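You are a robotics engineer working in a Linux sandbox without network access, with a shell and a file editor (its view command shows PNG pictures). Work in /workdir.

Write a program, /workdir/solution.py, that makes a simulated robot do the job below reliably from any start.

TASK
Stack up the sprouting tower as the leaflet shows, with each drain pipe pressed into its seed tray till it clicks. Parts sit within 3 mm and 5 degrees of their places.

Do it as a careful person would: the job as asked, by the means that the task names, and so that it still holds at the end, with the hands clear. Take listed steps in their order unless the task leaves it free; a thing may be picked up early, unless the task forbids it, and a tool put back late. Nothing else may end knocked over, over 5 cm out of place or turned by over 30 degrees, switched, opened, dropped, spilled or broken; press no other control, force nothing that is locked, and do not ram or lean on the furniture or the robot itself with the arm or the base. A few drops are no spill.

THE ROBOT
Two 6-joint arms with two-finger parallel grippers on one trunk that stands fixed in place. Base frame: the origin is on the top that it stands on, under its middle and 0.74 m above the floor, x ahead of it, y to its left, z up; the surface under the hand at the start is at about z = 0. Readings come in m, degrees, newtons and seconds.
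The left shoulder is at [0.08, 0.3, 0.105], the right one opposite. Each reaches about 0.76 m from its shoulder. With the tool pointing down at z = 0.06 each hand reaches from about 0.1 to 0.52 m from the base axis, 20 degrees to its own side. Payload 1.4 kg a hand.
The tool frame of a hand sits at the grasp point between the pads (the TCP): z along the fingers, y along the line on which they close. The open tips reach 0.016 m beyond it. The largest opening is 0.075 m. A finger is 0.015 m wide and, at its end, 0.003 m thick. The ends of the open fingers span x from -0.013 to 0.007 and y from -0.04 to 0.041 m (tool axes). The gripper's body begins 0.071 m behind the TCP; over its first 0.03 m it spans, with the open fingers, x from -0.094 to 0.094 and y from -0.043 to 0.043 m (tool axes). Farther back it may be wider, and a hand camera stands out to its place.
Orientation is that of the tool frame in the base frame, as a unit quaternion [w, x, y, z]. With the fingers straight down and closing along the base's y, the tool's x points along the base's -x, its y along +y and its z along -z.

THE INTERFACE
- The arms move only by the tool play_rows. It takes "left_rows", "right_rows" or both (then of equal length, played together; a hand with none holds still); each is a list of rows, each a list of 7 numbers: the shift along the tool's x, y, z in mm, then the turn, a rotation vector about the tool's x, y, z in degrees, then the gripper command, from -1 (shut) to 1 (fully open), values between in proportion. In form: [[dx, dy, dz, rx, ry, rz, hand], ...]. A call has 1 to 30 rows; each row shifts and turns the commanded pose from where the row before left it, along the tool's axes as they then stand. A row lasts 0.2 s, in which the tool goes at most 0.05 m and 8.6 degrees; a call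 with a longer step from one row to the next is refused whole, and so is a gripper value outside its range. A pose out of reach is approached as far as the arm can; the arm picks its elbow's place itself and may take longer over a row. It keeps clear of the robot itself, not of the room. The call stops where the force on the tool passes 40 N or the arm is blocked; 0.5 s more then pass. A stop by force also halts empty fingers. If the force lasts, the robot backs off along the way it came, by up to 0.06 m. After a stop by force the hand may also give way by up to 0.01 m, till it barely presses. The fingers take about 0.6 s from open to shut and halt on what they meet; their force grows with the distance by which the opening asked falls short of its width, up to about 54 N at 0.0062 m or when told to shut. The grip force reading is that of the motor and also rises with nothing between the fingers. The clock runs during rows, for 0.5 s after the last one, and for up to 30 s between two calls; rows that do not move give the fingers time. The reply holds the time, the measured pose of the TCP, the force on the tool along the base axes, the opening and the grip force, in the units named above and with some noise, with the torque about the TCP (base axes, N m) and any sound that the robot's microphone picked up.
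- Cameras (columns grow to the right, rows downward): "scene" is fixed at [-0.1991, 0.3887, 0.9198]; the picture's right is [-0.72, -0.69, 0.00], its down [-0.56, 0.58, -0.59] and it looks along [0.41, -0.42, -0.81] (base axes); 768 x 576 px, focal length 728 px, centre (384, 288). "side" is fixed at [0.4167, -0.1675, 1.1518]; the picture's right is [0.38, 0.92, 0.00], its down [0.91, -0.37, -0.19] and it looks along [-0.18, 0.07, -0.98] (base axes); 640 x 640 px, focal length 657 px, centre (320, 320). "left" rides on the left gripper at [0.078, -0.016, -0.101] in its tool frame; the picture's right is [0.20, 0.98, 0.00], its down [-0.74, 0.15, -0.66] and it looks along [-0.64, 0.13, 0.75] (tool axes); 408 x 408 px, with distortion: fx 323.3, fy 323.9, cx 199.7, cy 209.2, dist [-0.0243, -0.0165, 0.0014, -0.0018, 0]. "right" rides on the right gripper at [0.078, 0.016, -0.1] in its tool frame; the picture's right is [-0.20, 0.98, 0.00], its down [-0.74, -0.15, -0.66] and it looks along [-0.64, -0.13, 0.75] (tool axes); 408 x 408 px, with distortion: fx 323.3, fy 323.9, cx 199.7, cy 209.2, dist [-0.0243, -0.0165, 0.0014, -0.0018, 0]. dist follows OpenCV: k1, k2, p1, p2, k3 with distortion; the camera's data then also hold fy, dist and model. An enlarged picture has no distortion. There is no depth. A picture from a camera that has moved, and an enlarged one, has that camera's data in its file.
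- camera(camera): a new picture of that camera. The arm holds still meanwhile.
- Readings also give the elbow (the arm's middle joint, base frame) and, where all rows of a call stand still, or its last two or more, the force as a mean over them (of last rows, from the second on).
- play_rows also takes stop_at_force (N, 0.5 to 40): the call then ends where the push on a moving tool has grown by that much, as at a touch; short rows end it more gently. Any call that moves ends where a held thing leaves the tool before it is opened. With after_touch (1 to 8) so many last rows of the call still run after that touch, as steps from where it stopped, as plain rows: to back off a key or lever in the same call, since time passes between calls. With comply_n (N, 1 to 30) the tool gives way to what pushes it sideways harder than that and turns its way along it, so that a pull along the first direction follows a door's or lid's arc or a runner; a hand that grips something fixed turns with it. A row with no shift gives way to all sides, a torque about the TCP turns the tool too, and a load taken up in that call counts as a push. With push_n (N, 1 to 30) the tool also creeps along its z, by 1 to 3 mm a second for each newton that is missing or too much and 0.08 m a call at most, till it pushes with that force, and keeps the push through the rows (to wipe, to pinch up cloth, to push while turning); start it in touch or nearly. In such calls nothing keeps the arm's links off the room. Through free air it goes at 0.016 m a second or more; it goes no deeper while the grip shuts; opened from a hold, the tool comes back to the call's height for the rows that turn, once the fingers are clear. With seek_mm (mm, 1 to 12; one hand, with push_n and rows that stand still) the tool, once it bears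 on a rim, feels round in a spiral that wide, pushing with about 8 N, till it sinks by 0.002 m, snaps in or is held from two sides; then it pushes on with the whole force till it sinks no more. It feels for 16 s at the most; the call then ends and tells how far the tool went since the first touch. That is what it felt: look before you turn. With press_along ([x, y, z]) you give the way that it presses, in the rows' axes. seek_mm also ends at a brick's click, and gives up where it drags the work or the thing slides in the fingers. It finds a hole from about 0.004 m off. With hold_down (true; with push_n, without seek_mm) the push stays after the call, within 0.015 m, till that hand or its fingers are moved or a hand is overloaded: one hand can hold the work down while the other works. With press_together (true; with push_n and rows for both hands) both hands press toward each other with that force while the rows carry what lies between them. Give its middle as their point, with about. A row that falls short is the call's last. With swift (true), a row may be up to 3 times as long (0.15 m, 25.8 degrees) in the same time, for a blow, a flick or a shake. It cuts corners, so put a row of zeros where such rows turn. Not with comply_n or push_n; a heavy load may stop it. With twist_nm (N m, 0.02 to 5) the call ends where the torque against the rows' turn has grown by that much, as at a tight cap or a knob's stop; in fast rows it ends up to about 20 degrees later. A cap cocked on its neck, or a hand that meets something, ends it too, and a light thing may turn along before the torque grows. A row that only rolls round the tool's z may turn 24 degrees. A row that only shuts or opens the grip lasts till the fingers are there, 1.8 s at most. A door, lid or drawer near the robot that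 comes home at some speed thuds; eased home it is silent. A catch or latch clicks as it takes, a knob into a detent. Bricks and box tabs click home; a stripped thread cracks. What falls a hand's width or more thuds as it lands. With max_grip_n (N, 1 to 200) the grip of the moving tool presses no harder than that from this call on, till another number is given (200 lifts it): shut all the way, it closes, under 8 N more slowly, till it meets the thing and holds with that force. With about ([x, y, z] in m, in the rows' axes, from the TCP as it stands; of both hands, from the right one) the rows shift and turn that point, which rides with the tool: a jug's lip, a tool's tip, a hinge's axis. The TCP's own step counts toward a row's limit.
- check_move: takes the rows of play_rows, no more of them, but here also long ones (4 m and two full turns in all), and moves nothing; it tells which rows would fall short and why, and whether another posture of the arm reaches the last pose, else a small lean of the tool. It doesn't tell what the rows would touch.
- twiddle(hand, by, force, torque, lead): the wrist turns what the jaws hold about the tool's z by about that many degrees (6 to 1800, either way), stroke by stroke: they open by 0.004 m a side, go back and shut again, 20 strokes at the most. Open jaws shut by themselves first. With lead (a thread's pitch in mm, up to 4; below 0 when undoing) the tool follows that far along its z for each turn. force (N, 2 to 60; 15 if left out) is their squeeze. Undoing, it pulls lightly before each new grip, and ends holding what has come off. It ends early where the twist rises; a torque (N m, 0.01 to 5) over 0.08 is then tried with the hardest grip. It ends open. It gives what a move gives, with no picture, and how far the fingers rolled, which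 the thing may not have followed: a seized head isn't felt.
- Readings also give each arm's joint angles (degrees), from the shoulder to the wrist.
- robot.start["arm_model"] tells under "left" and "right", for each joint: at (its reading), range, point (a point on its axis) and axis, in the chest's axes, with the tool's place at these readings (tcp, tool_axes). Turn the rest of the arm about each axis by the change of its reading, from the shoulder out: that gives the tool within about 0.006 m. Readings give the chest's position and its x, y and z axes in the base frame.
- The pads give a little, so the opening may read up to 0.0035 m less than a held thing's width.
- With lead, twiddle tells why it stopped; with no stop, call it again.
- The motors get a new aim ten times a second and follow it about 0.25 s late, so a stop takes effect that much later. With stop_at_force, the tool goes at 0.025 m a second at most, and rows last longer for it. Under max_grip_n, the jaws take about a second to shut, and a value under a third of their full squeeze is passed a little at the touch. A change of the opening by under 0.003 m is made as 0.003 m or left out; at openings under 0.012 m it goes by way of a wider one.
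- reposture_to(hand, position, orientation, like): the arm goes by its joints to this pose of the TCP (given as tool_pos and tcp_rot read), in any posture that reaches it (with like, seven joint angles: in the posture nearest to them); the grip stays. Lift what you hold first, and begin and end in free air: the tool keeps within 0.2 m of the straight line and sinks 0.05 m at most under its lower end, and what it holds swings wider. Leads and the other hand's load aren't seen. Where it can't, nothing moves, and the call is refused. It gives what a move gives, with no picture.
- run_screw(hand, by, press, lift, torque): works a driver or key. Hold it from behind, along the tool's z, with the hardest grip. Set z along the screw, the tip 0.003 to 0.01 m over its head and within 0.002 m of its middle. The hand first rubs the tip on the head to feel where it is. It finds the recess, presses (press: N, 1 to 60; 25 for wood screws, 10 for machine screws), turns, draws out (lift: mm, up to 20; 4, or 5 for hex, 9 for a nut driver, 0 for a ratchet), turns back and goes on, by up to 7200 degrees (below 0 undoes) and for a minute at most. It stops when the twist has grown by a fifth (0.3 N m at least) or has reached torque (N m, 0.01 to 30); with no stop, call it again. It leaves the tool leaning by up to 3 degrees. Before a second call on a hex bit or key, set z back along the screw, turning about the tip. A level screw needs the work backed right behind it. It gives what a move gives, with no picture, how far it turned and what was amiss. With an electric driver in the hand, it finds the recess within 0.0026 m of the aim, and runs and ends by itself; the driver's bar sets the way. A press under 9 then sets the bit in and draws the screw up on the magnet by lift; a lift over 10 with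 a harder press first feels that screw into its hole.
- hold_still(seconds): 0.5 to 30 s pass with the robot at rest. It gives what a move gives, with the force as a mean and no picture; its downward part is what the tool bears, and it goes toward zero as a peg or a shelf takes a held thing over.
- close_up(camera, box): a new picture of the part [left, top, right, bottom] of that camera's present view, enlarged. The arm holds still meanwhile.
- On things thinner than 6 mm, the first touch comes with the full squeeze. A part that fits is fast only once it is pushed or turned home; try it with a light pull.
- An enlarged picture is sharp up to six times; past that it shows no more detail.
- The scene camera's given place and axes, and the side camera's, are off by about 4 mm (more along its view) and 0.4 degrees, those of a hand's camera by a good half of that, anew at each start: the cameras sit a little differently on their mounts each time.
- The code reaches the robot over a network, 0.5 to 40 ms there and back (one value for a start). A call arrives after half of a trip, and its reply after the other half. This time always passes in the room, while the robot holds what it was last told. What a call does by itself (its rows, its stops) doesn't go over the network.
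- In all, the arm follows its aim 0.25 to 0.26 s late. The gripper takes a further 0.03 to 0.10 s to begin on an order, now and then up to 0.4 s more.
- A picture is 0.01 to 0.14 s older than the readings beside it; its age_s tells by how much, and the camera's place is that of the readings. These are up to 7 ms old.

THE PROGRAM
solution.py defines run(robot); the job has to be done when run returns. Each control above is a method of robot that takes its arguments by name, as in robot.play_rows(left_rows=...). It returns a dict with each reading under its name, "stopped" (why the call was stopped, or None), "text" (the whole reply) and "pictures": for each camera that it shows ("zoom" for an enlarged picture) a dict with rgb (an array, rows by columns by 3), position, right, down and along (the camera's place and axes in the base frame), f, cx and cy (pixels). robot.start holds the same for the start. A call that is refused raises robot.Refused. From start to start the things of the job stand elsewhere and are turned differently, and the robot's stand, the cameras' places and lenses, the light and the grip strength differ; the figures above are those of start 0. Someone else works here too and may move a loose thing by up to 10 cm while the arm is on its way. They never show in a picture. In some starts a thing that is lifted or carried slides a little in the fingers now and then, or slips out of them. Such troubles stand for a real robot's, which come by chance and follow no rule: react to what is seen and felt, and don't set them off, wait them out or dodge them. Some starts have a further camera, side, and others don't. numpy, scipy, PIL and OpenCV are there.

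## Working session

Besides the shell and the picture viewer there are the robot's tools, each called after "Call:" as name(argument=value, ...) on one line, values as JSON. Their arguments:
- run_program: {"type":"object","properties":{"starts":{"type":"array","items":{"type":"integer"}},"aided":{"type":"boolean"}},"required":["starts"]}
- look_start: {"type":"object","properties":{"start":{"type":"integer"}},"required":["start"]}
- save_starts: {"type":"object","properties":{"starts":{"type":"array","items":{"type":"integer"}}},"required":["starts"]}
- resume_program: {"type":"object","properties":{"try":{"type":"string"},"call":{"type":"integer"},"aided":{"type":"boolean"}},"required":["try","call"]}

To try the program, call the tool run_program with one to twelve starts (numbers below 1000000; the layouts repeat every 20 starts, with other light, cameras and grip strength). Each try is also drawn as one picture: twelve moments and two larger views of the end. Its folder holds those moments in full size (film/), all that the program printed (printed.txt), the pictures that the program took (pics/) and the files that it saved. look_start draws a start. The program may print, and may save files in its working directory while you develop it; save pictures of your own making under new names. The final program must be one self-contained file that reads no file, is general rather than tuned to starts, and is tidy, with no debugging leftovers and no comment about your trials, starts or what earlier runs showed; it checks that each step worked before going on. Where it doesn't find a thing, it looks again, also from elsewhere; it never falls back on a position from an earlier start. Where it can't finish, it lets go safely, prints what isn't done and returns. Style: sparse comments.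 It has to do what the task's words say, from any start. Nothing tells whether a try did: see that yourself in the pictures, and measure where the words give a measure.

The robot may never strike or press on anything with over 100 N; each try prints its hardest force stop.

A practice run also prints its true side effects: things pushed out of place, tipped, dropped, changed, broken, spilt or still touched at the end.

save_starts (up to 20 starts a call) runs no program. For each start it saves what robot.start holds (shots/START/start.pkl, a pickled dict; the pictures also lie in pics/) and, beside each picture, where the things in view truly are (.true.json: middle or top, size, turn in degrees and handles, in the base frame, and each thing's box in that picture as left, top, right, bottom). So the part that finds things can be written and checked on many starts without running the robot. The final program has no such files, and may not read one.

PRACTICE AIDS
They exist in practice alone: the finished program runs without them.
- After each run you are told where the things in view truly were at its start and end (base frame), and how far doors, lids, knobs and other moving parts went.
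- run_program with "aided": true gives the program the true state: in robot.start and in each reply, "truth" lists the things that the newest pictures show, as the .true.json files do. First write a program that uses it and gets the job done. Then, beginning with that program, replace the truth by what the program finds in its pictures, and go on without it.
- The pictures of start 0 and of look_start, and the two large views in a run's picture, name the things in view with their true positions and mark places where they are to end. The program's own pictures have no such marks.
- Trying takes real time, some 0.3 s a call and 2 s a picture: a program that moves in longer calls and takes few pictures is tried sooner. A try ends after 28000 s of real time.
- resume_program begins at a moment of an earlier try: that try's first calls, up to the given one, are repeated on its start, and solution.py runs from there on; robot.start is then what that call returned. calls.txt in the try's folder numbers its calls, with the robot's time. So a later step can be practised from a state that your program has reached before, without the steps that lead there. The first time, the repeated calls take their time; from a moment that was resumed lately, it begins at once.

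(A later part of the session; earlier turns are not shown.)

View /tmp/m0.png

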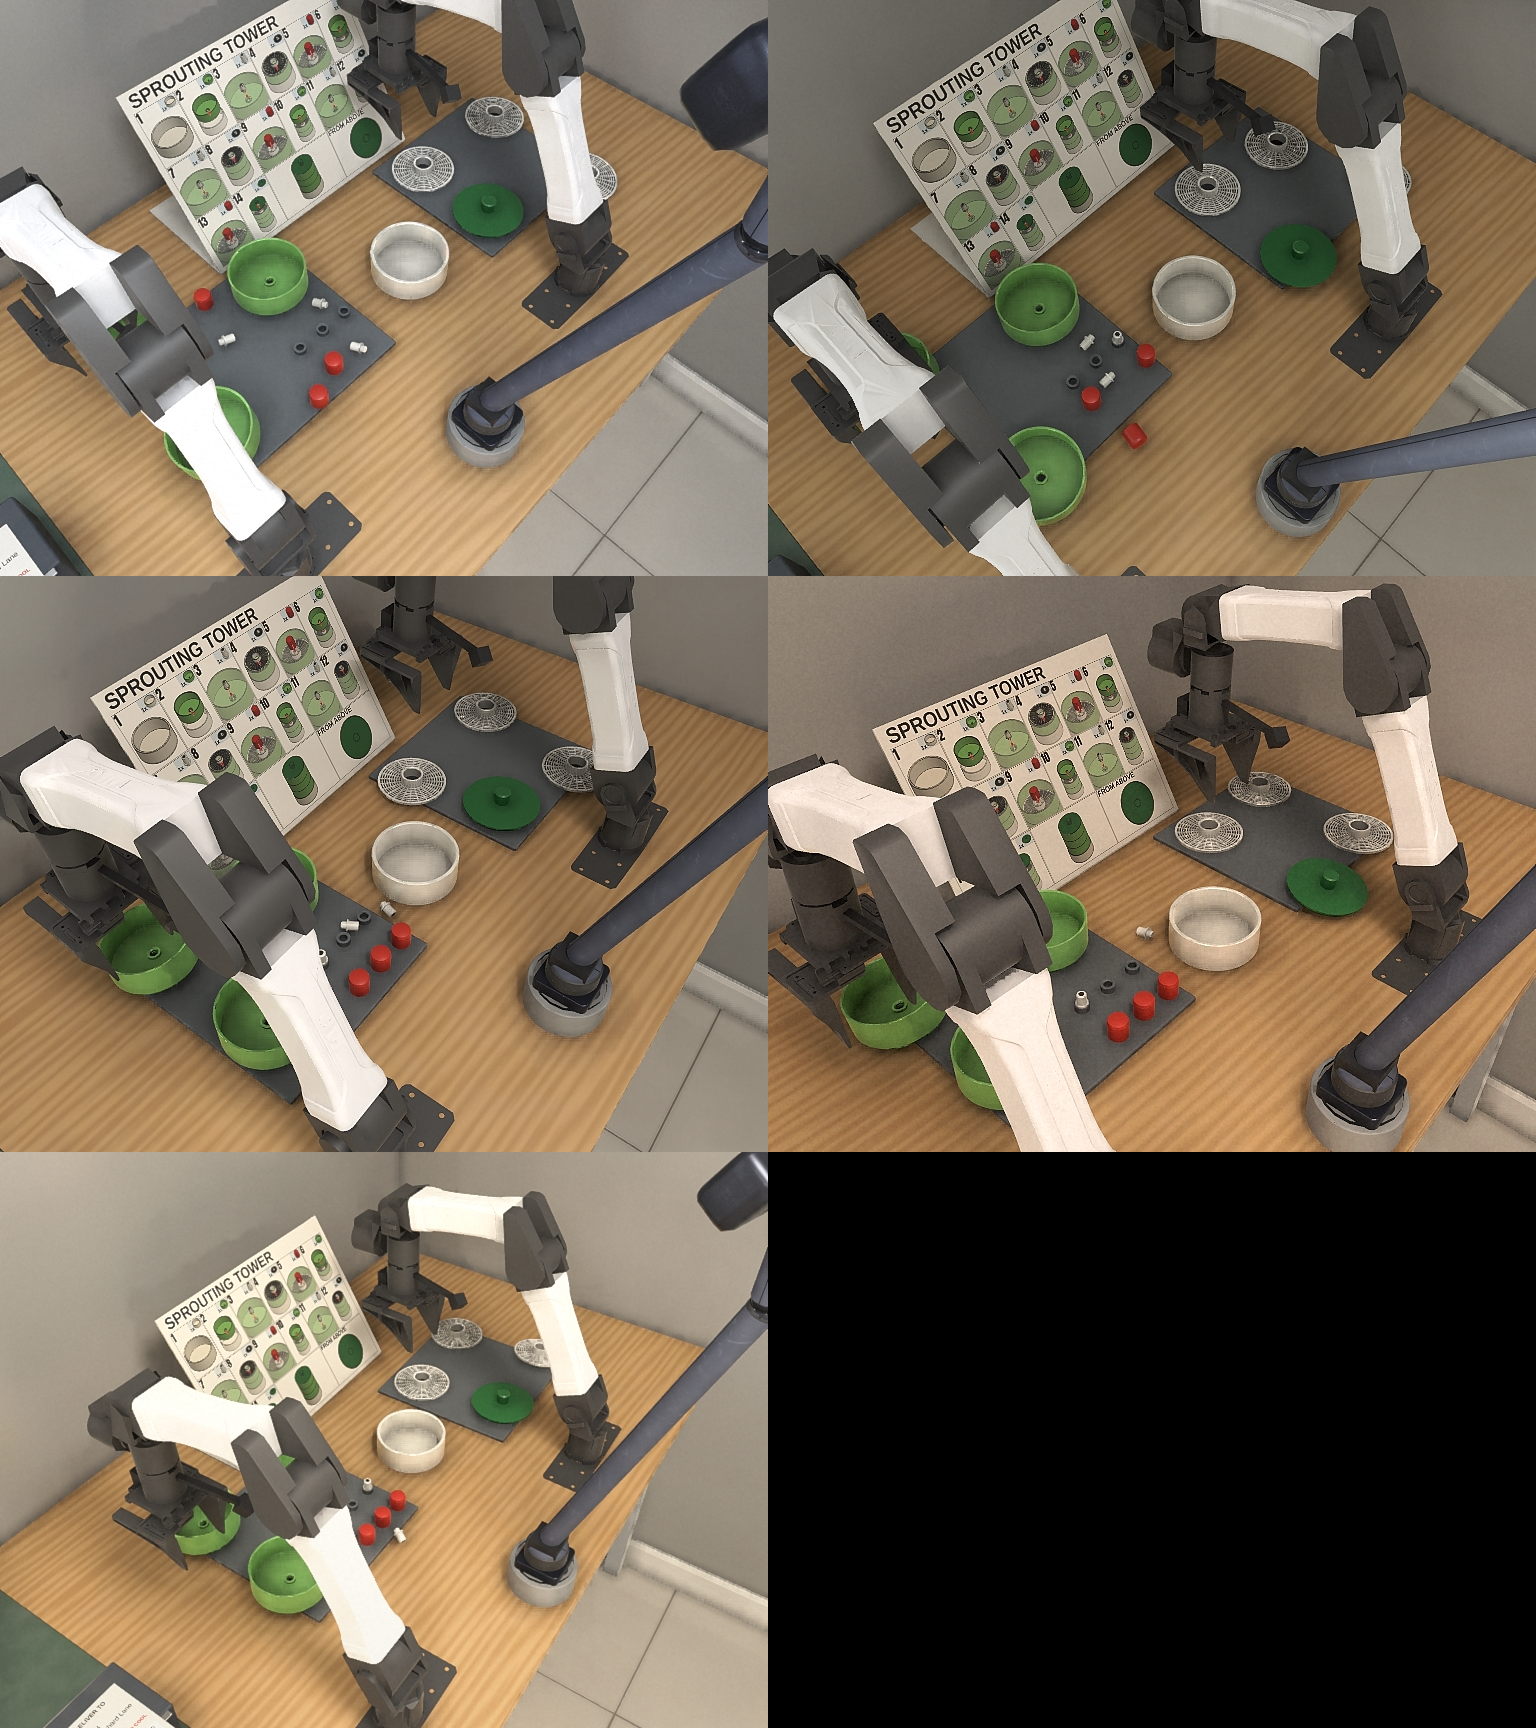

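```bash
cd /workdir; tail -c 2500 /tmp/a.txt; ls shots/*/pics/000_side.png | wc -l; python3 -c "
import cv2,scipy,numpy;print(cv2.__version__,scipy.__version__,numpy.__version__)"; pip list 2>/dev/null; which gcc g++ cc
```

```text
0.033]
   drain pipe [0.32, 0.049, 0.022] [0.016, 0.016, 0.023] -90.0 0 [0.01, 0.033]
   seed mesh [0.437, -0.253, 0.017] [0.107, 0.107, 0.018] -90.0 0 [0.008, 0.026]
   seed mesh [0.449, -0.418, 0.017] [0.107, 0.107, 0.018] -133.0 0 [0.008, 0.026]
   seed mesh [0.256, -0.41, 0.017] [0.107, 0.107, 0.018] 35.0 0 [0.008, 0.026]
   seed tray [0.264, 0.302, 0.03] [0.116, 0.116, 0.048] 147.0 7 [-0.003, 0.063]
   seed tray [0.466, 0.31, 0.029] [0.116, 0.116, 0.048] -146.0 6 [-0.003, 0.062]
   seed tray [0.437, 0.093, 0.032] [0.116, 0.116, 0.048] -90.0 0 [0.008, 0.056]
   siphon bell [0.27, 0.188, 0.022] [0.026, 0.026, 0.027] -142.0 0 [0.008, 0.035]
   siphon bell [0.233, 0.099, 0.022] [0.026, 0.026, 0.027] -90.0 0 [0.008, 0.035]
   siphon bell [0.26, 0.049, 0.022] [0.026, 0.026, 0.027] -90.0 0 [0.008, 0.035]
   sprouter basin [0.304, -0.073, 0.023] [0.12, 0.12, 0.046] 132.0 0 [0.0, 0.046]
   sprouter lid [0.293, -0.253, 0.024] [0.116, 0.116, 0.032] -90.0 0 [0.008, 0.04]
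   sprouting tower mesh board [0.365, -0.325, 0.004] [0.27, 0.27, 0.008] -90.0 0 [0.0, 0.008]
   sprouting tower tray board [0.365, 0.165, 0.009] [0.27, 0.27, 0.017] -90.0 0 [0.0, 0.017]
--- 19
   drain pipe [0.345, 0.127, 0.015] [0.016, 0.016, 0.023] 96.0 98 [0.004, 0.027]
   drain pipe [0.357, 0.08, 0.015] [0.016, 0.016, 0.023] -4.0 98 [0.004, 0.027]
   drain pipe [0.306, -0.013, 0.015] [0.016, 0.016, 0.023] -147.0 100 [0.003, 0.027]
   seed mesh [0.418, -0.282, 0.017] [0.107, 0.107, 0.018] -100.0 0 [0.008, 0.026]
   seed mesh [0.475, -0.52, 0.016] [0.107, 0.107, 0.018] -47.0 8 [-0.003, 0.035]
   seed mesh [0.251, -0.459, 0.017] [0.107, 0.107, 0.018] 27.0 0 [0.008, 0.026]
   seed tray [0.277, 0.262, 0.03] [0.116, 0.116, 0.048] 179.0 7 [-0.001, 0.062]
   seed tray [0.486, 0.252, 0.029] [0.116, 0.116, 0.048] 72.0 6 [-0.002, 0.06]
   seed tray [0.437, 0.043, 0.032] [0.116, 0.116, 0.048] -90.0 0 [0.008, 0.056]
   siphon bell [0.276, 0.122, 0.022] [0.026, 0.026, 0.027] 67.0 0 [0.008, 0.035]
   siphon bell [0.26, 0.043, 0.022] [0.026, 0.026, 0.027] -90.0 0 [0.008, 0.035]
   siphon bell [0.26, -0.001, 0.022] [0.026, 0.026, 0.027] -90.0 0 [0.008, 0.035]
   sprouter basin [0.304, -0.128, 0.023] [0.12, 0.12, 0.046] -80.0 0 [0.0, 0.046]
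   sprouter lid [0.222, -0.293, 0.023] [0.116, 0.116, 0.032] -171.0 8 [-0.002, 0.048]
   sprouting tower mesh board [0.365, -0.375, 0.004] [0.27, 0.27, 0.008] -90.0 0 [0.0, 0.008]
   sprouting tower tray board [0.365, 0.115, 0.009] [0.27, 0.27, 0.017] -90.0 0 [0.0, 0.017]
20
4.12.0 1.16.1 2.3.5which: no gcc in (/usr/local/sbin:/usr/local/bin:/usr/sbin:/usr/bin:/sbin:/bin)
which: no g++ in (/usr/local/sbin:/usr/local/bin:/usr/sbin:/usr/bin:/sbin:/bin)
which: no cc in (/usr/local/sbin:/usr/local/bin:/usr/sbin:/usr/bin:/sbin:/bin)
```

```bash
cd /workdir; cat > solution.py <<'E'
def run(robot):
    print([m for m in dir(robot) if not m.startswith('_')])
    import pprint
    pprint.pprint(robot.start.get('truth'))
    for box in ([120,60,250,190],[220,20,350,150],[160,140,290,270],[270,100,400,230],[110,0,410,290]):
        r=robot.close_up(camera='scene',box=box)
        print({k:(v if k!='rgb' else v.shape) for k,v in r['pictures']['zoom'].items()})
    print(r['text'])
    for box in ([280,280,410,410],[380,130,500,250],[220,230,320,330],[360,210,460,310]):
        r=robot.close_up(camera='scene',box=box)
E
```

```text
(no output)
```

Call:
run_program(starts=[0], aided=true)

```text
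start 0: the program ran to its end; ended at 0 s after 9 calls; force stops 0; side effects: none; picture: runs/002_start0/film.png
truly, at the start (base frame, m): sprouter basin middle [0.261, -0.133, 0.023], turned -29.0 degrees; seed tray middle [0.245, 0.259, 0.031], turned 52.0 degrees; seed mesh middle [0.387, -0.303, 0.017], turned -90.0 degrees; siphon bell middle [0.191, 0.123, 0.022], turned -147.0 degrees; seed tray middle [0.452, 0.25, 0.029], turned 93.0 degrees; seed mesh middle [0.382, -0.492, 0.017], turned -115.0 degrees; siphon bell middle [0.214, 0.073, 0.022], turned -138.0 degrees; seed tray middle [0.387, 0.043, 0.032], turned -90.0 degrees; seed mesh middle [0.172, -0.484, 0.016], turned -130.0 degrees; siphon bell middle [0.434, 0.133, 0.022], turned 91.0 degrees; sprouter lid middle [0.243, -0.303, 0.024], turned -90.0 degrees; drain pipe middle [0.21, 0.029, 0.015], turned -40.0 degrees; drain pipe middle [0.356, 0.153, 0.015], turned -44.0 degrees; drain pipe middle [0.306, 0.014, 0.015], turned -38.0 degrees; sprouting tower mesh board middle [0.315, -0.375, 0.004], turned -90.0 degrees; sprouting tower tray board middle [0.315, 0.115, 0.009], turned -90.0 degrees
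truly, at the end (base frame, m): sprouter basin middle [0.261, -0.133, 0.023], turned -29.0 degrees; seed tray middle [0.245, 0.259, 0.031], turned 52.0 degrees; seed mesh middle [0.387, -0.303, 0.017], turned -90.0 degrees; siphon bell middle [0.191, 0.123, 0.022], turned -147.0 degrees; seed tray middle [0.452, 0.25, 0.029], turned 93.0 degrees; seed mesh middle [0.382, -0.492, 0.017], turned -115.0 degrees; siphon bell middle [0.214, 0.073, 0.022], turned -138.0 degrees; seed tray middle [0.387, 0.043, 0.032], turned -90.0 degrees; seed mesh middle [0.172, -0.484, 0.016], turned -130.0 degrees; siphon bell middle [0.434, 0.133, 0.022], turned 91.0 degrees; sprouter lid middle [0.243, -0.303, 0.024], turned -90.0 degrees; drain pipe middle [0.21, 0.029, 0.015], turned -40.0 degrees; drain pipe middle [0.356, 0.153, 0.015], turned -44.0 degrees; drain pipe middle [0.306, 0.014, 0.015], turned -38.0 degrees; sprouting tower mesh board middle [0.315, -0.375, 0.004], turned -90.0 degrees; sprouting tower tray board middle [0.315, 0.115, 0.009], turned -90.0 degrees
07, 0.018],
  'tilt': 8,
  'yaw': -130.0},
 {'centre': [0.434, 0.133, 0.022],
  'foot_top_z': [0.008, 0.035],
  'name': 'siphon bell',
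  'size': [0.026, 0.026, 0.027],
  'tilt': 0,
  'yaw': 91.0},
 {'centre': [0.243, -0.303, 0.024],
  'foot_top_z': [0.008, 0.04],
  'name': 'sprouter lid',
  'size': [0.116, 0.116, 0.032],
  'tilt': 0,
  'yaw': -90.0},
 {'centre': [0.21, 0.029, 0.015],
  'foot_top_z': [0.004, 0.027],
  'name': 'drain pipe',
  'size': [0.016, 0.016, 0.023],
  'tilt': 98,
  'yaw': -40.0},
 {'centre': [0.356, 0.153, 0.015],
  'foot_top_z': [0.004, 0.027],
  'name': 'drain pipe',
  'size': [0.016, 0.016, 0.023],
  'tilt': 98,
  'yaw': -44.0},
 {'centre': [0.306, 0.014, 0.015],
  'foot_top_z': [0.004, 0.027],
  'name': 'drain pipe',
  'size': [0.016, 0.016, 0.023],
  'tilt': 98,
  'yaw': -38.0},
 {'centre': [0.315, -0.375, 0.004],
  'foot_top_z': [0.0, 0.008],
  'name': 'sprouting tower mesh board',
  'size': [0.27, 0.27, 0.008],
  'tilt': 0,
  'yaw': -90.0},
 {'centre': [0.315, 0.115, 0.009],
  'foot_top_z': [0.0, 0.017],
  'name': 'sprouting tower tray board',
  'size': [0.27, 0.27, 0.017],
  'tilt': 0,
  'yaw': -90.0}]
{'position': array([-0.1991,  0.3887,  0.9198]), 'right': array([-0.7205, -0.6934,  0.    ]), 'down': array([-0.562 ,  0.5839, -0.5858]), 'along': array([ 0.4062, -0.4221, -0.8104]), 'f': 3226.0, 'cx': 1265.7, 'cy': 1010.2, 'age_s': 0.123, 'rgb': (576, 768, 3)}
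{'position': array([-0.1991,  0.3887,  0.9198]), 'right': array([-0.7205, -0.6934,  0.    ]), 'down': array([-0.562 ,  0.5839, -0.5858]), 'along': array([ 0.4062, -0.4221, -0.8104]), 'f': 3226.0, 'cx': 822.6, 'cy': 1187.4, 'age_s': 0.106, 'rgb': (576, 768, 3)}
{'position': array([-0.1991,  0.3887,  0.9198]), 'right': array([-0.7205, -0.6934,  0.    ]), 'down': array([-0.562 ,  0.5839, -0.5858]), 'along': array([ 0.4062, -0.4221, -0.8104]), 'f': 3226.0, 'cx': 1088.5, 'cy': 655.8, 'age_s': 0.099, 'rgb': (576, 768, 3)}
{'position': array([-0.1991,  0.3887,  0.9198]), 'right': array([-0.7205, -0.6934,  0.    ]), 'down': array([-0.562 ,  0.5839, -0.5858]), 'along': array([ 0.4062, -0.4221, -0.8104]), 'f': 3226.0, 'cx': 601.1, 'cy': 833.0, 'age_s': 0.106, 'rgb': (576, 768, 3)}
{'position': array([-0.1991,  0.3887,  0.9198]), 'right': array([-0.7205, -0.6934,  0.    ]), 'down': array([-0.562 ,  0.5839, -0.5858]), 'along': array([ 0.4062, -0.4221, -0.8104]), 'f': 1446.1, 'cx': 630.3, 'cy': 572.0, 'age_s': 0.123, 'rgb': (576, 768, 3)}
1.99 times; it has an f, cx and cy of its own
```

```bash
cd /workdir; ls -R runs; head -c 600 runs/002_start0/printed.txt; cat runs/002_start0/calls.txt; cat > mont.py <<'E'
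import sys
from PIL import Image
def mont(files,out,cols=2,size=None):
    ims=[Image.open(f).convert('RGB') for f in files]
    if size: ims=[i.resize((size,int(i.height*size/i.width)),Image.LANCZOS) for i in ims]
    w=max(i.width for i in ims);h=max(i.height for i in ims)
    rows=(len(ims)+cols-1)//cols
    M=Image.new('RGB',(w*cols,h*rows))
    for j,i in enumerate(ims): M.paste(i,((j%cols)*w,(j//cols)*h))
    M.save(out)
if __name__=='__main__':
    mont(sys.argv[4:],sys.argv[1],int(sys.argv[2]),int(sys.argv[3]) or None)
E
python3 mont.py /tmp/a.png 2 0 runs/002_start0/pics/00[1-4]_zoom.png; python3 mont.py /tmp/b.png 2 0 runs/002_start0/pics/00[6-9]_zoom.png
```

```text
runs:
002_start0

runs/002_start0:
calls.txt
film
film.png
pics
printed.txt
solution.py

runs/002_start0/film:
00_0s.png
01_0s.png
02_0s.png
03_0s.png
04_0s.png
05_0s.png
06_0s.png
07_0s.png
08_0s.png
09_0s.png
10_0s.png
11_0s.png

runs/002_start0/pics:
000_left.json
000_left.png
000_right.json
000_right.png
000_scene.json
000_scene.png
000_side.json
000_side.png
001_zoom.json
001_zoom.png
002_zoom.json
002_zoom.png
003_zoom.json
003_zoom.png
004_zoom.json
004_zoom.png
005_zoom.json
005_zoom.png
006_zoom.json
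006_zoom.png
007_zoom.json
007_zoom.png
008_zoom.json
008_zoom.png
009_zoom.json
009_zoom.png
['Refused', 'start']
[{'centre': [0.261, -0.133, 0.023],
  'foot_top_z': [0.0, 0.046],
  'name': 'sprouter basin',
  'size': [0.12, 0.12, 0.046],
  'tilt': 0,
  'yaw': -29.0},
 {'centre': [0.245, 0.259, 0.031],
  'foot_top_z': [-0.004, 0.066],
  'name': 'seed tray',
  'size': [0.116, 0.116, 0.048],
  'tilt': 8,
  'yaw': 52.0},
 {'centre': [0.387, -0.303, 0.017],
  'foot_top_z': [0.008, 0.026],
  'name': 'seed mesh',
  'size': [0.107, 0.107, 0.018],
  'tilt': 0,
  'yaw': -90.0},
 {'centre': [0.191, 0.123, 0.022],
  'foot_top_z': [0.008, 0.035],
  'name': 'siphon bell',
  'size': [0.026, 0.026, 1 0.1 s close_up
2 0.1 s close_up
3 0.2 s close_up
4 0.2 s close_up
5 0.3 s close_up
6 0.3 s close_up
7 0.4 s close_up
8 0.4 s close_up
9 0.5 s close_up
```

View /tmp/a.png

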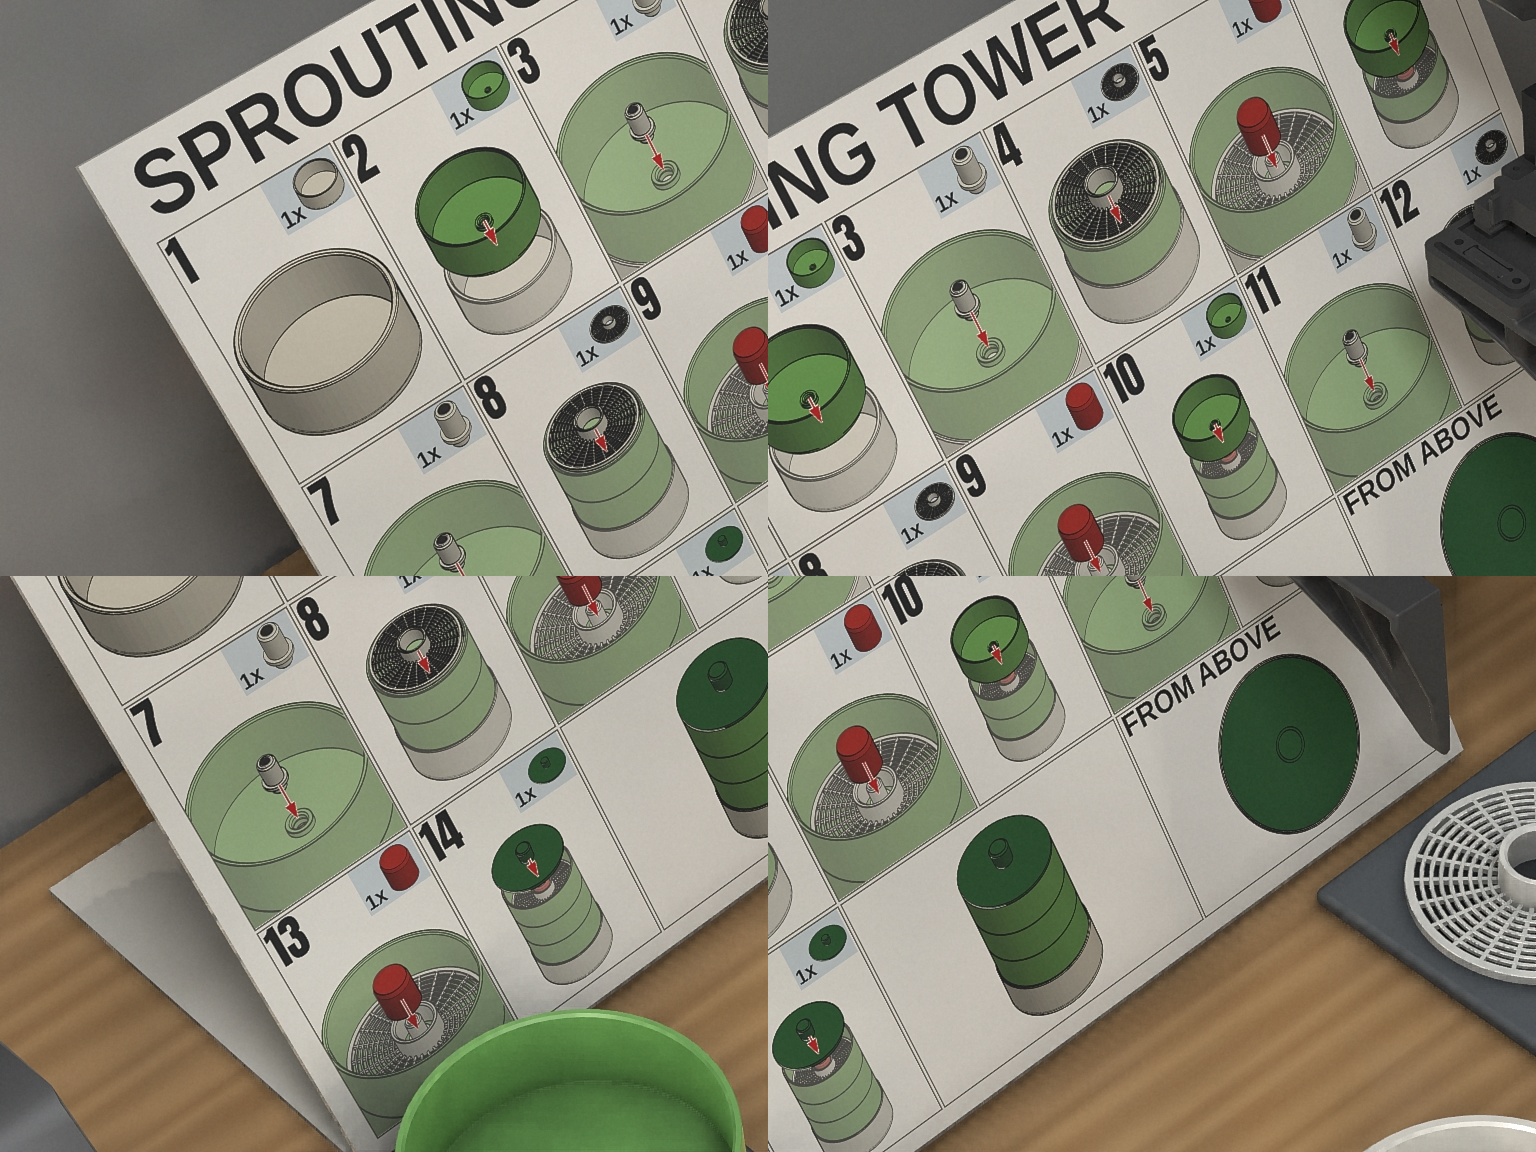

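View /tmp/b.png

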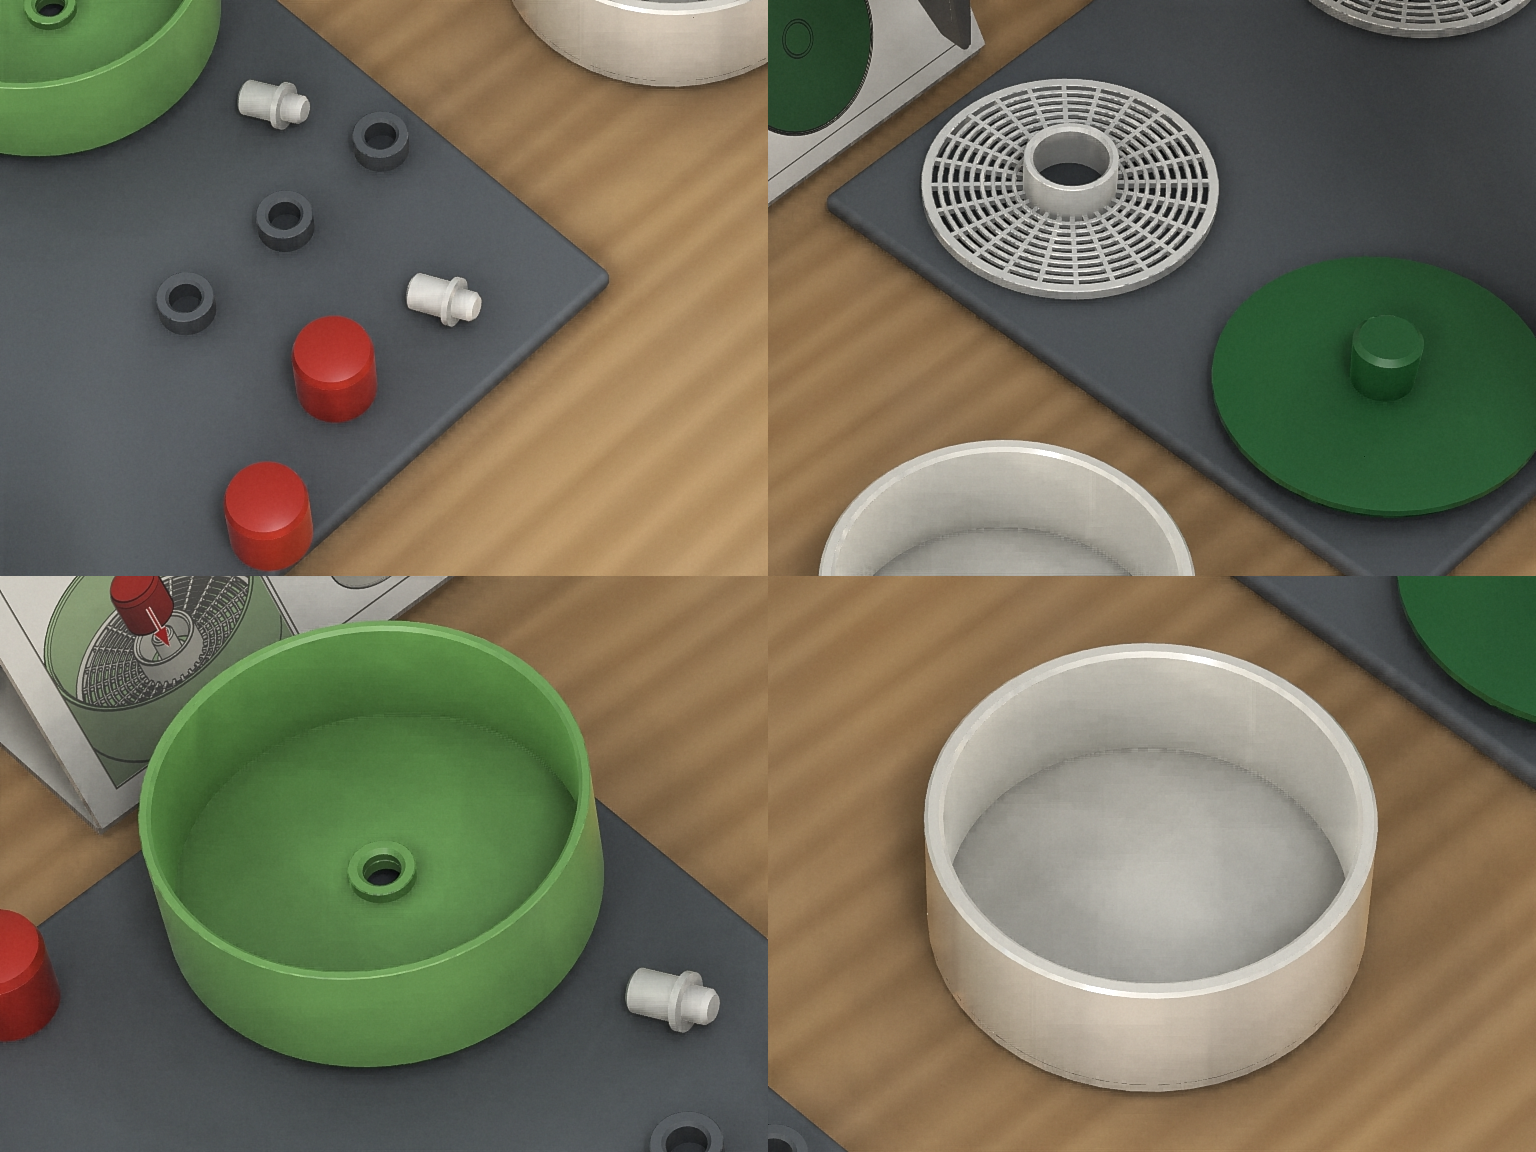

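View /workdir/runs/002_start0/film.png

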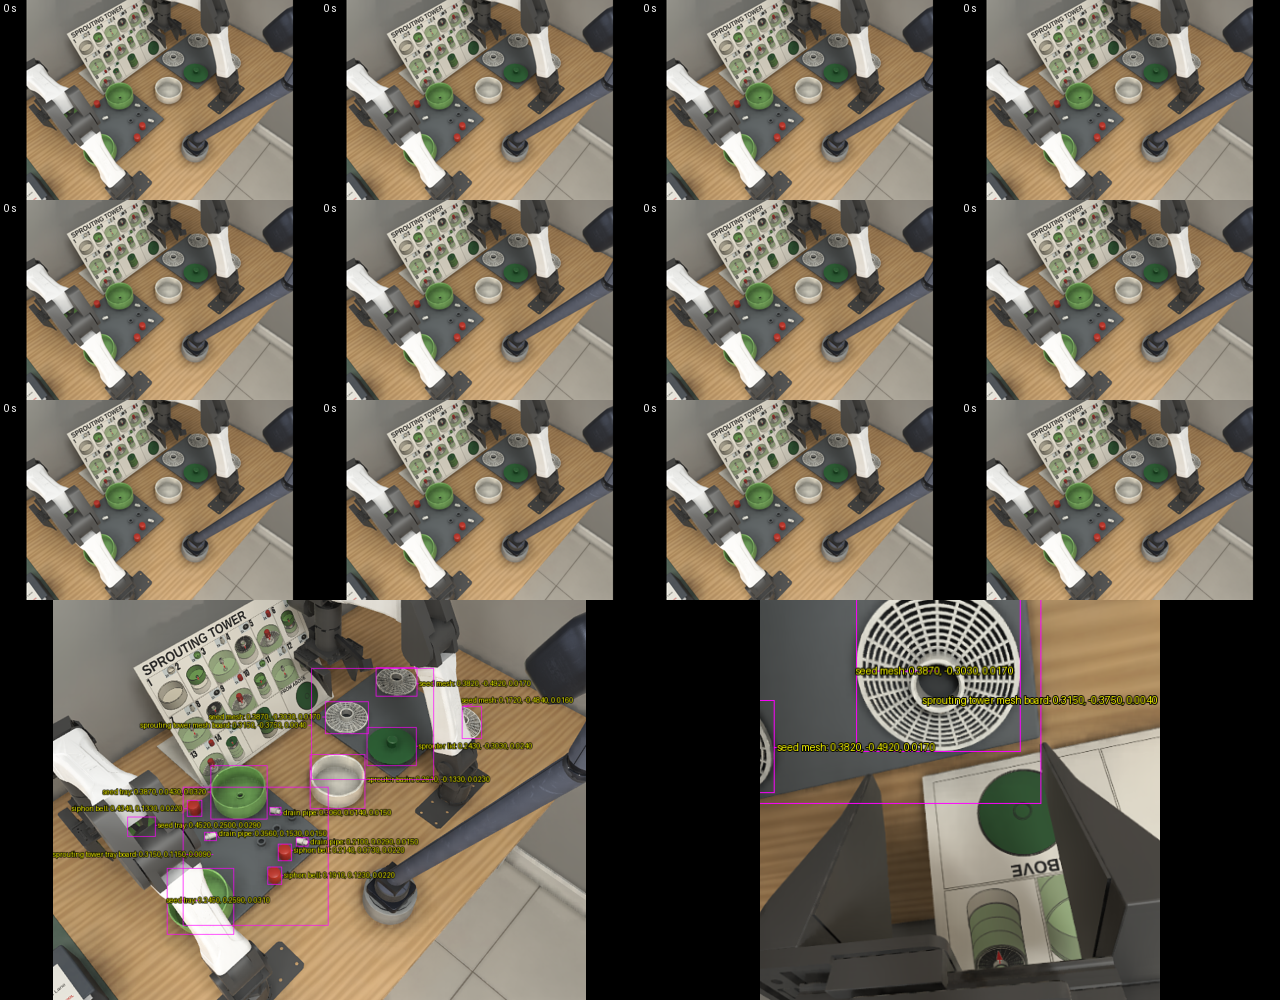

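```bash
mkdir -p /workdir/dev; cd /workdir; cat > dev/kin.py <<'E'
import numpy as np, pickle
from scipy.spatial.transform import Rotation as Rot
for i in (0,1,7,13):
    s=pickle.load(open(f'shots/{i}/start.pkl','rb'))
    for side in ('left','right'):
        m=s['arm_model'][side]
        at=np.array(m['at']);P=np.array(m['point']);A=np.array(m['axis'])
        def fk(q):
            T=np.eye(4);pts=[];axs=[]
            for j in range(7):
                if j==2: continue
                pts.append(T[:3,:3]@P[j]+T[:3,3]);axs.append(T[:3,:3]@A[j])
                R=Rot.from_rotvec(A[j]/np.linalg.norm(A[j])*np.radians(q[j]-at[j])).as_matrix()
                M=np.eye(4);M[:3,:3]=R;M[:3,3]=P[j]-R@P[j];T=T@M
            E=np.eye(4);E[:3,:3]=np.array(m['tool_axes']).T;E[:3,3]=m['tcp']
            return T@E,np.array(pts),np.array(axs)
        T,p,a=fk([0,0,0,90,90,90,0])
        np.set_printoptions(precision=4,suppress=True,linewidth=150)
        print(i,side,s['chest position'],s[side+'_tool_pos'],m['tcp'],m['range'] if i==0 else '');print(np.hstack([p,a]) if i<2 else p[[0,3]]);print(T[:3])
for i in range(20):
    s=pickle.load(open(f'shots/{i}/start.pkl','rb'))
    c=s['pictures']['scene']
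    print(i,s['chest position'],s['left_tool_pos'],s['right_tool_pos'],c['position'],c['along'],c['f'],s['pictures']['left']['f'],c['rgb'].shape,s['pictures']['left']['rgb'].shape)
E
python3 dev/kin.py
```

```text
0 left [-0.0, 0.0, 0.105] [0.397, 0.2933, 0.1127] [0.3971, 0.2933, 0.0077] [[-148.0, 173.0], [-88.0, 118.0], [0.0, 0.0], [2.0, 175.0], [-88.0, 88.0], [2.0, 178.0], [-118.0, 118.0]]
[[ 0.06    0.3    -0.0409  0.      0.     -1.    ]
 [ 0.08    0.3    -0.     -0.      1.0001  0.    ]
 [ 0.08    0.2999  0.264  -0.      1.0001 -0.    ]
 [ 0.325   0.3     0.324  -0.      1.0001  0.    ]
 [ 0.3645  0.3     0.25    1.      0.     -0.0001]
 [ 0.325   0.3     0.2147  0.0001 -0.0001  1.    ]]
[[-1.     -0.0001 -0.0001  0.281 ]
 [-0.0001  1.      0.0001  0.3001]
 [ 0.0002  0.0001 -1.      0.0837]]
0 right [-0.0, 0.0, 0.105] [0.3982, -0.2943, 0.1211] [0.3982, -0.2943, 0.0161] [[-148.0, 173.0], [-88.0, 118.0], [0.0, 0.0], [2.0, 175.0], [-88.0, 88.0], [2.0, 178.0], [-118.0, 118.0]]
[[ 0.06   -0.3    -0.0409  0.      0.      1.    ]
 [ 0.08   -0.3     0.      0.      1.      0.    ]
 [ 0.08   -0.3     0.264   0.      1.     -0.    ]
 [ 0.325  -0.3     0.3241  0.      1.     -0.    ]
 [ 0.3644 -0.3     0.25   -1.      0.     -0.    ]
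 [ 0.325  -0.3     0.2147  0.      0.     -1.    ]]
[[-1.      0.0001  0.      0.281 ]
 [ 0.0001  1.      0.     -0.3   ]
 [-0.0001  0.     -1.      0.0838]]
1 left [0.0001, 0.0001, 0.105] [0.397, 0.2932, 0.1131] [0.3967, 0.293, 0.0082] 
[[ 0.06    0.3    -0.0409  0.      0.     -1.    ]
 [ 0.08    0.3    -0.     -0.      1.      0.    ]
 [ 0.08    0.2999  0.264  -0.      1.      0.    ]
 [ 0.325   0.3     0.324  -0.      1.      0.    ]
 [ 0.3645  0.3     0.25    1.      0.     -0.0001]
 [ 0.325   0.3     0.2147  0.     -0.      1.    ]]
[[-1.     -0.0001 -0.      0.2809]
 [-0.      1.      0.      0.3   ]
 [ 0.      0.     -1.      0.0837]]
1 right [0.0001, 0.0001, 0.105] [0.3988, -0.2936, 0.1216] [0.3988, -0.2938, 0.0168] 
[[ 0.06   -0.3    -0.0409  0.      0.      1.    ]
 [ 0.08   -0.3     0.     -0.      1.      0.    ]
 [ 0.0799 -0.3     0.2641 -0.      1.     -0.    ]
 [ 0.325  -0.3     0.3241 -0.      1.      0.    ]
 [ 0.3644 -0.3     0.25   -1.     -0.     -0.0001]
 [ 0.325  -0.3     0.2148  0.      0.     -1.    ]]
[[-1.     -0.      0.      0.281 ]
 [-0.      1.      0.     -0.3   ]
 [-0.     -0.     -1.      0.0837]]
7 left [-0.0, -0.0001, 0.1049] [0.3983, 0.2932, 0.1128] [0.3982, 0.2932, 0.0077] 
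[[ 0.06    0.3    -0.0409]
 [ 0.325   0.3     0.324 ]]
[[-1.0001 -0.0001 -0.      0.281 ]
 [-0.0001  1.     -0.0001  0.3   ]
 [ 0.0001 -0.     -1.      0.0838]]
7 right [-0.0, -0.0001, 0.1049] [0.3984, -0.2939, 0.1214] [0.3986, -0.2941, 0.0164] 
[[ 0.06   -0.3    -0.0409]
 [ 0.325  -0.3     0.324 ]]
[[-1.      0.     -0.      0.2809]
 [-0.      1.      0.0001 -0.3   ]
 [ 0.0001  0.     -1.      0.0837]]
13 left [-0.0001, -0.0001, 0.1049] [0.3975, 0.2931, 0.1133] [0.3974, 0.2929, 0.0082] 
[[ 0.06    0.3    -0.0409]
 [ 0.3249  0.3     0.324 ]]
[[-1.     -0.0001  0.0002  0.281 ]
 [-0.0001  1.      0.0001  0.3   ]
 [-0.0002  0.0001 -1.      0.0837]]
13 right [-0.0001, -0.0001, 0.1049] [0.398, -0.2929, 0.1217] [0.3981, -0.2931, 0.0167] 
[[ 0.06   -0.3    -0.0409]
 [ 0.3249 -0.3     0.3241]]
[[-1.      0.0001  0.      0.2809]
 [ 0.0002  1.     -0.     -0.3   ]
 [ 0.      0.0001 -1.      0.0838]]
0 [-0.0, 0.0, 0.105] [0.397, 0.2933, 0.1127] [0.3982, -0.2943, 0.1211] [-0.1991  0.3887  0.9198] [ 0.4062 -0.4221 -0.8104] 728.1 323.3 (576, 768, 3) (408, 408, 3)
1 [0.0001, 0.0001, 0.105] [0.397, 0.2932, 0.1131] [0.3988, -0.2936, 0.1216] [-0.0641  0.3238  0.9528] [ 0.3601 -0.3851 -0.8497] 743.9 323.3 (576, 768, 3) (408, 408, 3)
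2 [0.0001, 0.0001, 0.105] [0.3976, 0.2926, 0.1142] [0.3978, -0.2942, 0.1225] [-0.1179  0.5298  0.8038] [ 0.392  -0.5374 -0.7467] 753.6 323.3 (576, 768, 3) (408, 408, 3)
3 [-0.0001, 0.0001, 0.105] [0.3979, 0.2945, 0.1123] [0.3982, -0.2936, 0.1212] [-0.1871  0.5208  0.7197] [ 0.533  -0.5964 -0.6002] 791.3 323.3 (576, 768, 3) (408, 408, 3)
4 [-0.0, -0.0001, 0.1049] [0.3985, 0.2935, 0.1128] [0.398, -0.2955, 0.1216] [-0.2141  0.7403  0.975 ] [ 0.4097 -0.6037 -0.6839] 791.3 323.3 (576, 768, 3) (408, 408, 3)
5 [0.0002, -0.0, 0.1051] [0.3977, 0.2927, 0.114] [0.3987, -0.2941, 0.1212] [-0.0559  0.3544  0.9848] [ 0.37   -0.4004 -0.8383] 791.3 323.3 (576, 768, 3) (408, 408, 3)
6 [0.0, 0.0, 0.105] [0.3952, 0.2936, 0.1156] [0.3977, -0.2936, 0.1216] [-0.1763  0.5129  0.708 ] [ 0.5086 -0.569  -0.6462] 762.1 323.3 (576, 768, 3) (408, 408, 3)
7 [-0.0, -0.0001, 0.1049] [0.3983, 0.2932, 0.1128] [0.3984, -0.2939, 0.1214] [-0.4806  0.5788  0.9557] [ 0.63   -0.4464 -0.6354] 791.3 323.3 (576, 768, 3) (408, 408, 3)
8 [-0.0001, 0.0001, 0.1051] [0.3979, 0.293, 0.1145] [0.3983, -0.2945, 0.1228] [-0.0887  0.3261  0.9596] [ 0.346  -0.4048 -0.8464] 716.8 323.3 (576, 768, 3) (408, 408, 3)
9 [0.0001, 0.0, 0.1051] [0.3978, 0.2932, 0.113] [0.3987, -0.294, 0.1216] [-0.2603  0.5049  1.2268] [ 0.4222 -0.346  -0.8379] 791.3 323.3 (576, 768, 3) (408, 408, 3)
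10 [-0.0, 0.0002, 0.105] [0.3972, 0.2929, 0.1126] [0.3978, -0.2938, 0.1211] [-0.2518  0.5382  0.6617] [ 0.5849 -0.5541 -0.5923] 730.6 323.3 (576, 768, 3) (408, 408, 3)
11 [-0.0, -0.0001, 0.1051] [0.397, 0.294, 0.1129] [0.3987, -0.2946, 0.1216] [0.0214 0.4602 0.9276] [ 0.2147 -0.5818 -0.7845] 791.3 323.3 (576, 768, 3) (408, 408, 3)
12 [0.0001, 0.0001, 0.1052] [0.3987, 0.2931, 0.113] [0.3974, -0.2945, 0.121] [-0.0027  0.3708  0.9724] [ 0.2833 -0.4252 -0.8596] 707.9 323.3 (576, 768, 3) (408, 408, 3)
13 [-0.0001, -0.0001, 0.1049] [0.3975, 0.2931, 0.1133] [0.398, -0.2929, 0.1217] [ 0.0504 -0.0894  1.1298] [ 0.2028 -0.0165 -0.9791] 760.9 323.3 (576, 768, 3) (408, 408, 3)
14 [-0.0, -0.0001, 0.1049] [0.3983, 0.2931, 0.1048] [0.398, -0.2941, 0.1231] [-0.0288  0.4331  0.9253] [ 0.3653 -0.447  -0.8166] 791.3 323.3 (576, 768, 3) (408, 408, 3)
15 [-0.0, -0.0001, 0.105] [0.3982, 0.2941, 0.1129] [0.3978, -0.2944, 0.1216] [0.5796 0.4092 0.9796] [-0.2518 -0.4342 -0.8649] 791.3 323.3 (576, 768, 3) (408, 408, 3)
16 [-0.0, -0.0001, 0.1051] [0.3983, 0.2931, 0.1124] [0.3985, -0.2935, 0.1211] [-0.3343  0.6185  1.1078] [ 0.4947 -0.4744 -0.7281] 791.3 323.3 (576, 768, 3) (408, 408, 3)
17 [0.0001, -0.0001, 0.105] [0.3971, 0.2928, 0.1128] [0.3982, -0.293, 0.1215] [-0.2377  0.4558  0.8155] [ 0.4471 -0.5516 -0.7042] 791.3 323.3 (576, 768, 3) (408, 408, 3)
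18 [0.0, 0.0002, 0.1051] [0.3972, 0.2934, 0.1122] [0.3983, -0.2941, 0.1213] [-0.1699  0.5646  0.8308] [ 0.4598 -0.5053 -0.7303] 736.6 323.3 (576, 768, 3) (408, 408, 3)
19 [-0.0002, 0.0, 0.1051] [0.3972, 0.2934, 0.1136] [0.3984, -0.2945, 0.122] [-0.2003  0.6318  1.1942] [ 0.373  -0.4792 -0.7945] 791.3 323.3 (576, 768, 3) (408, 408, 3)
```

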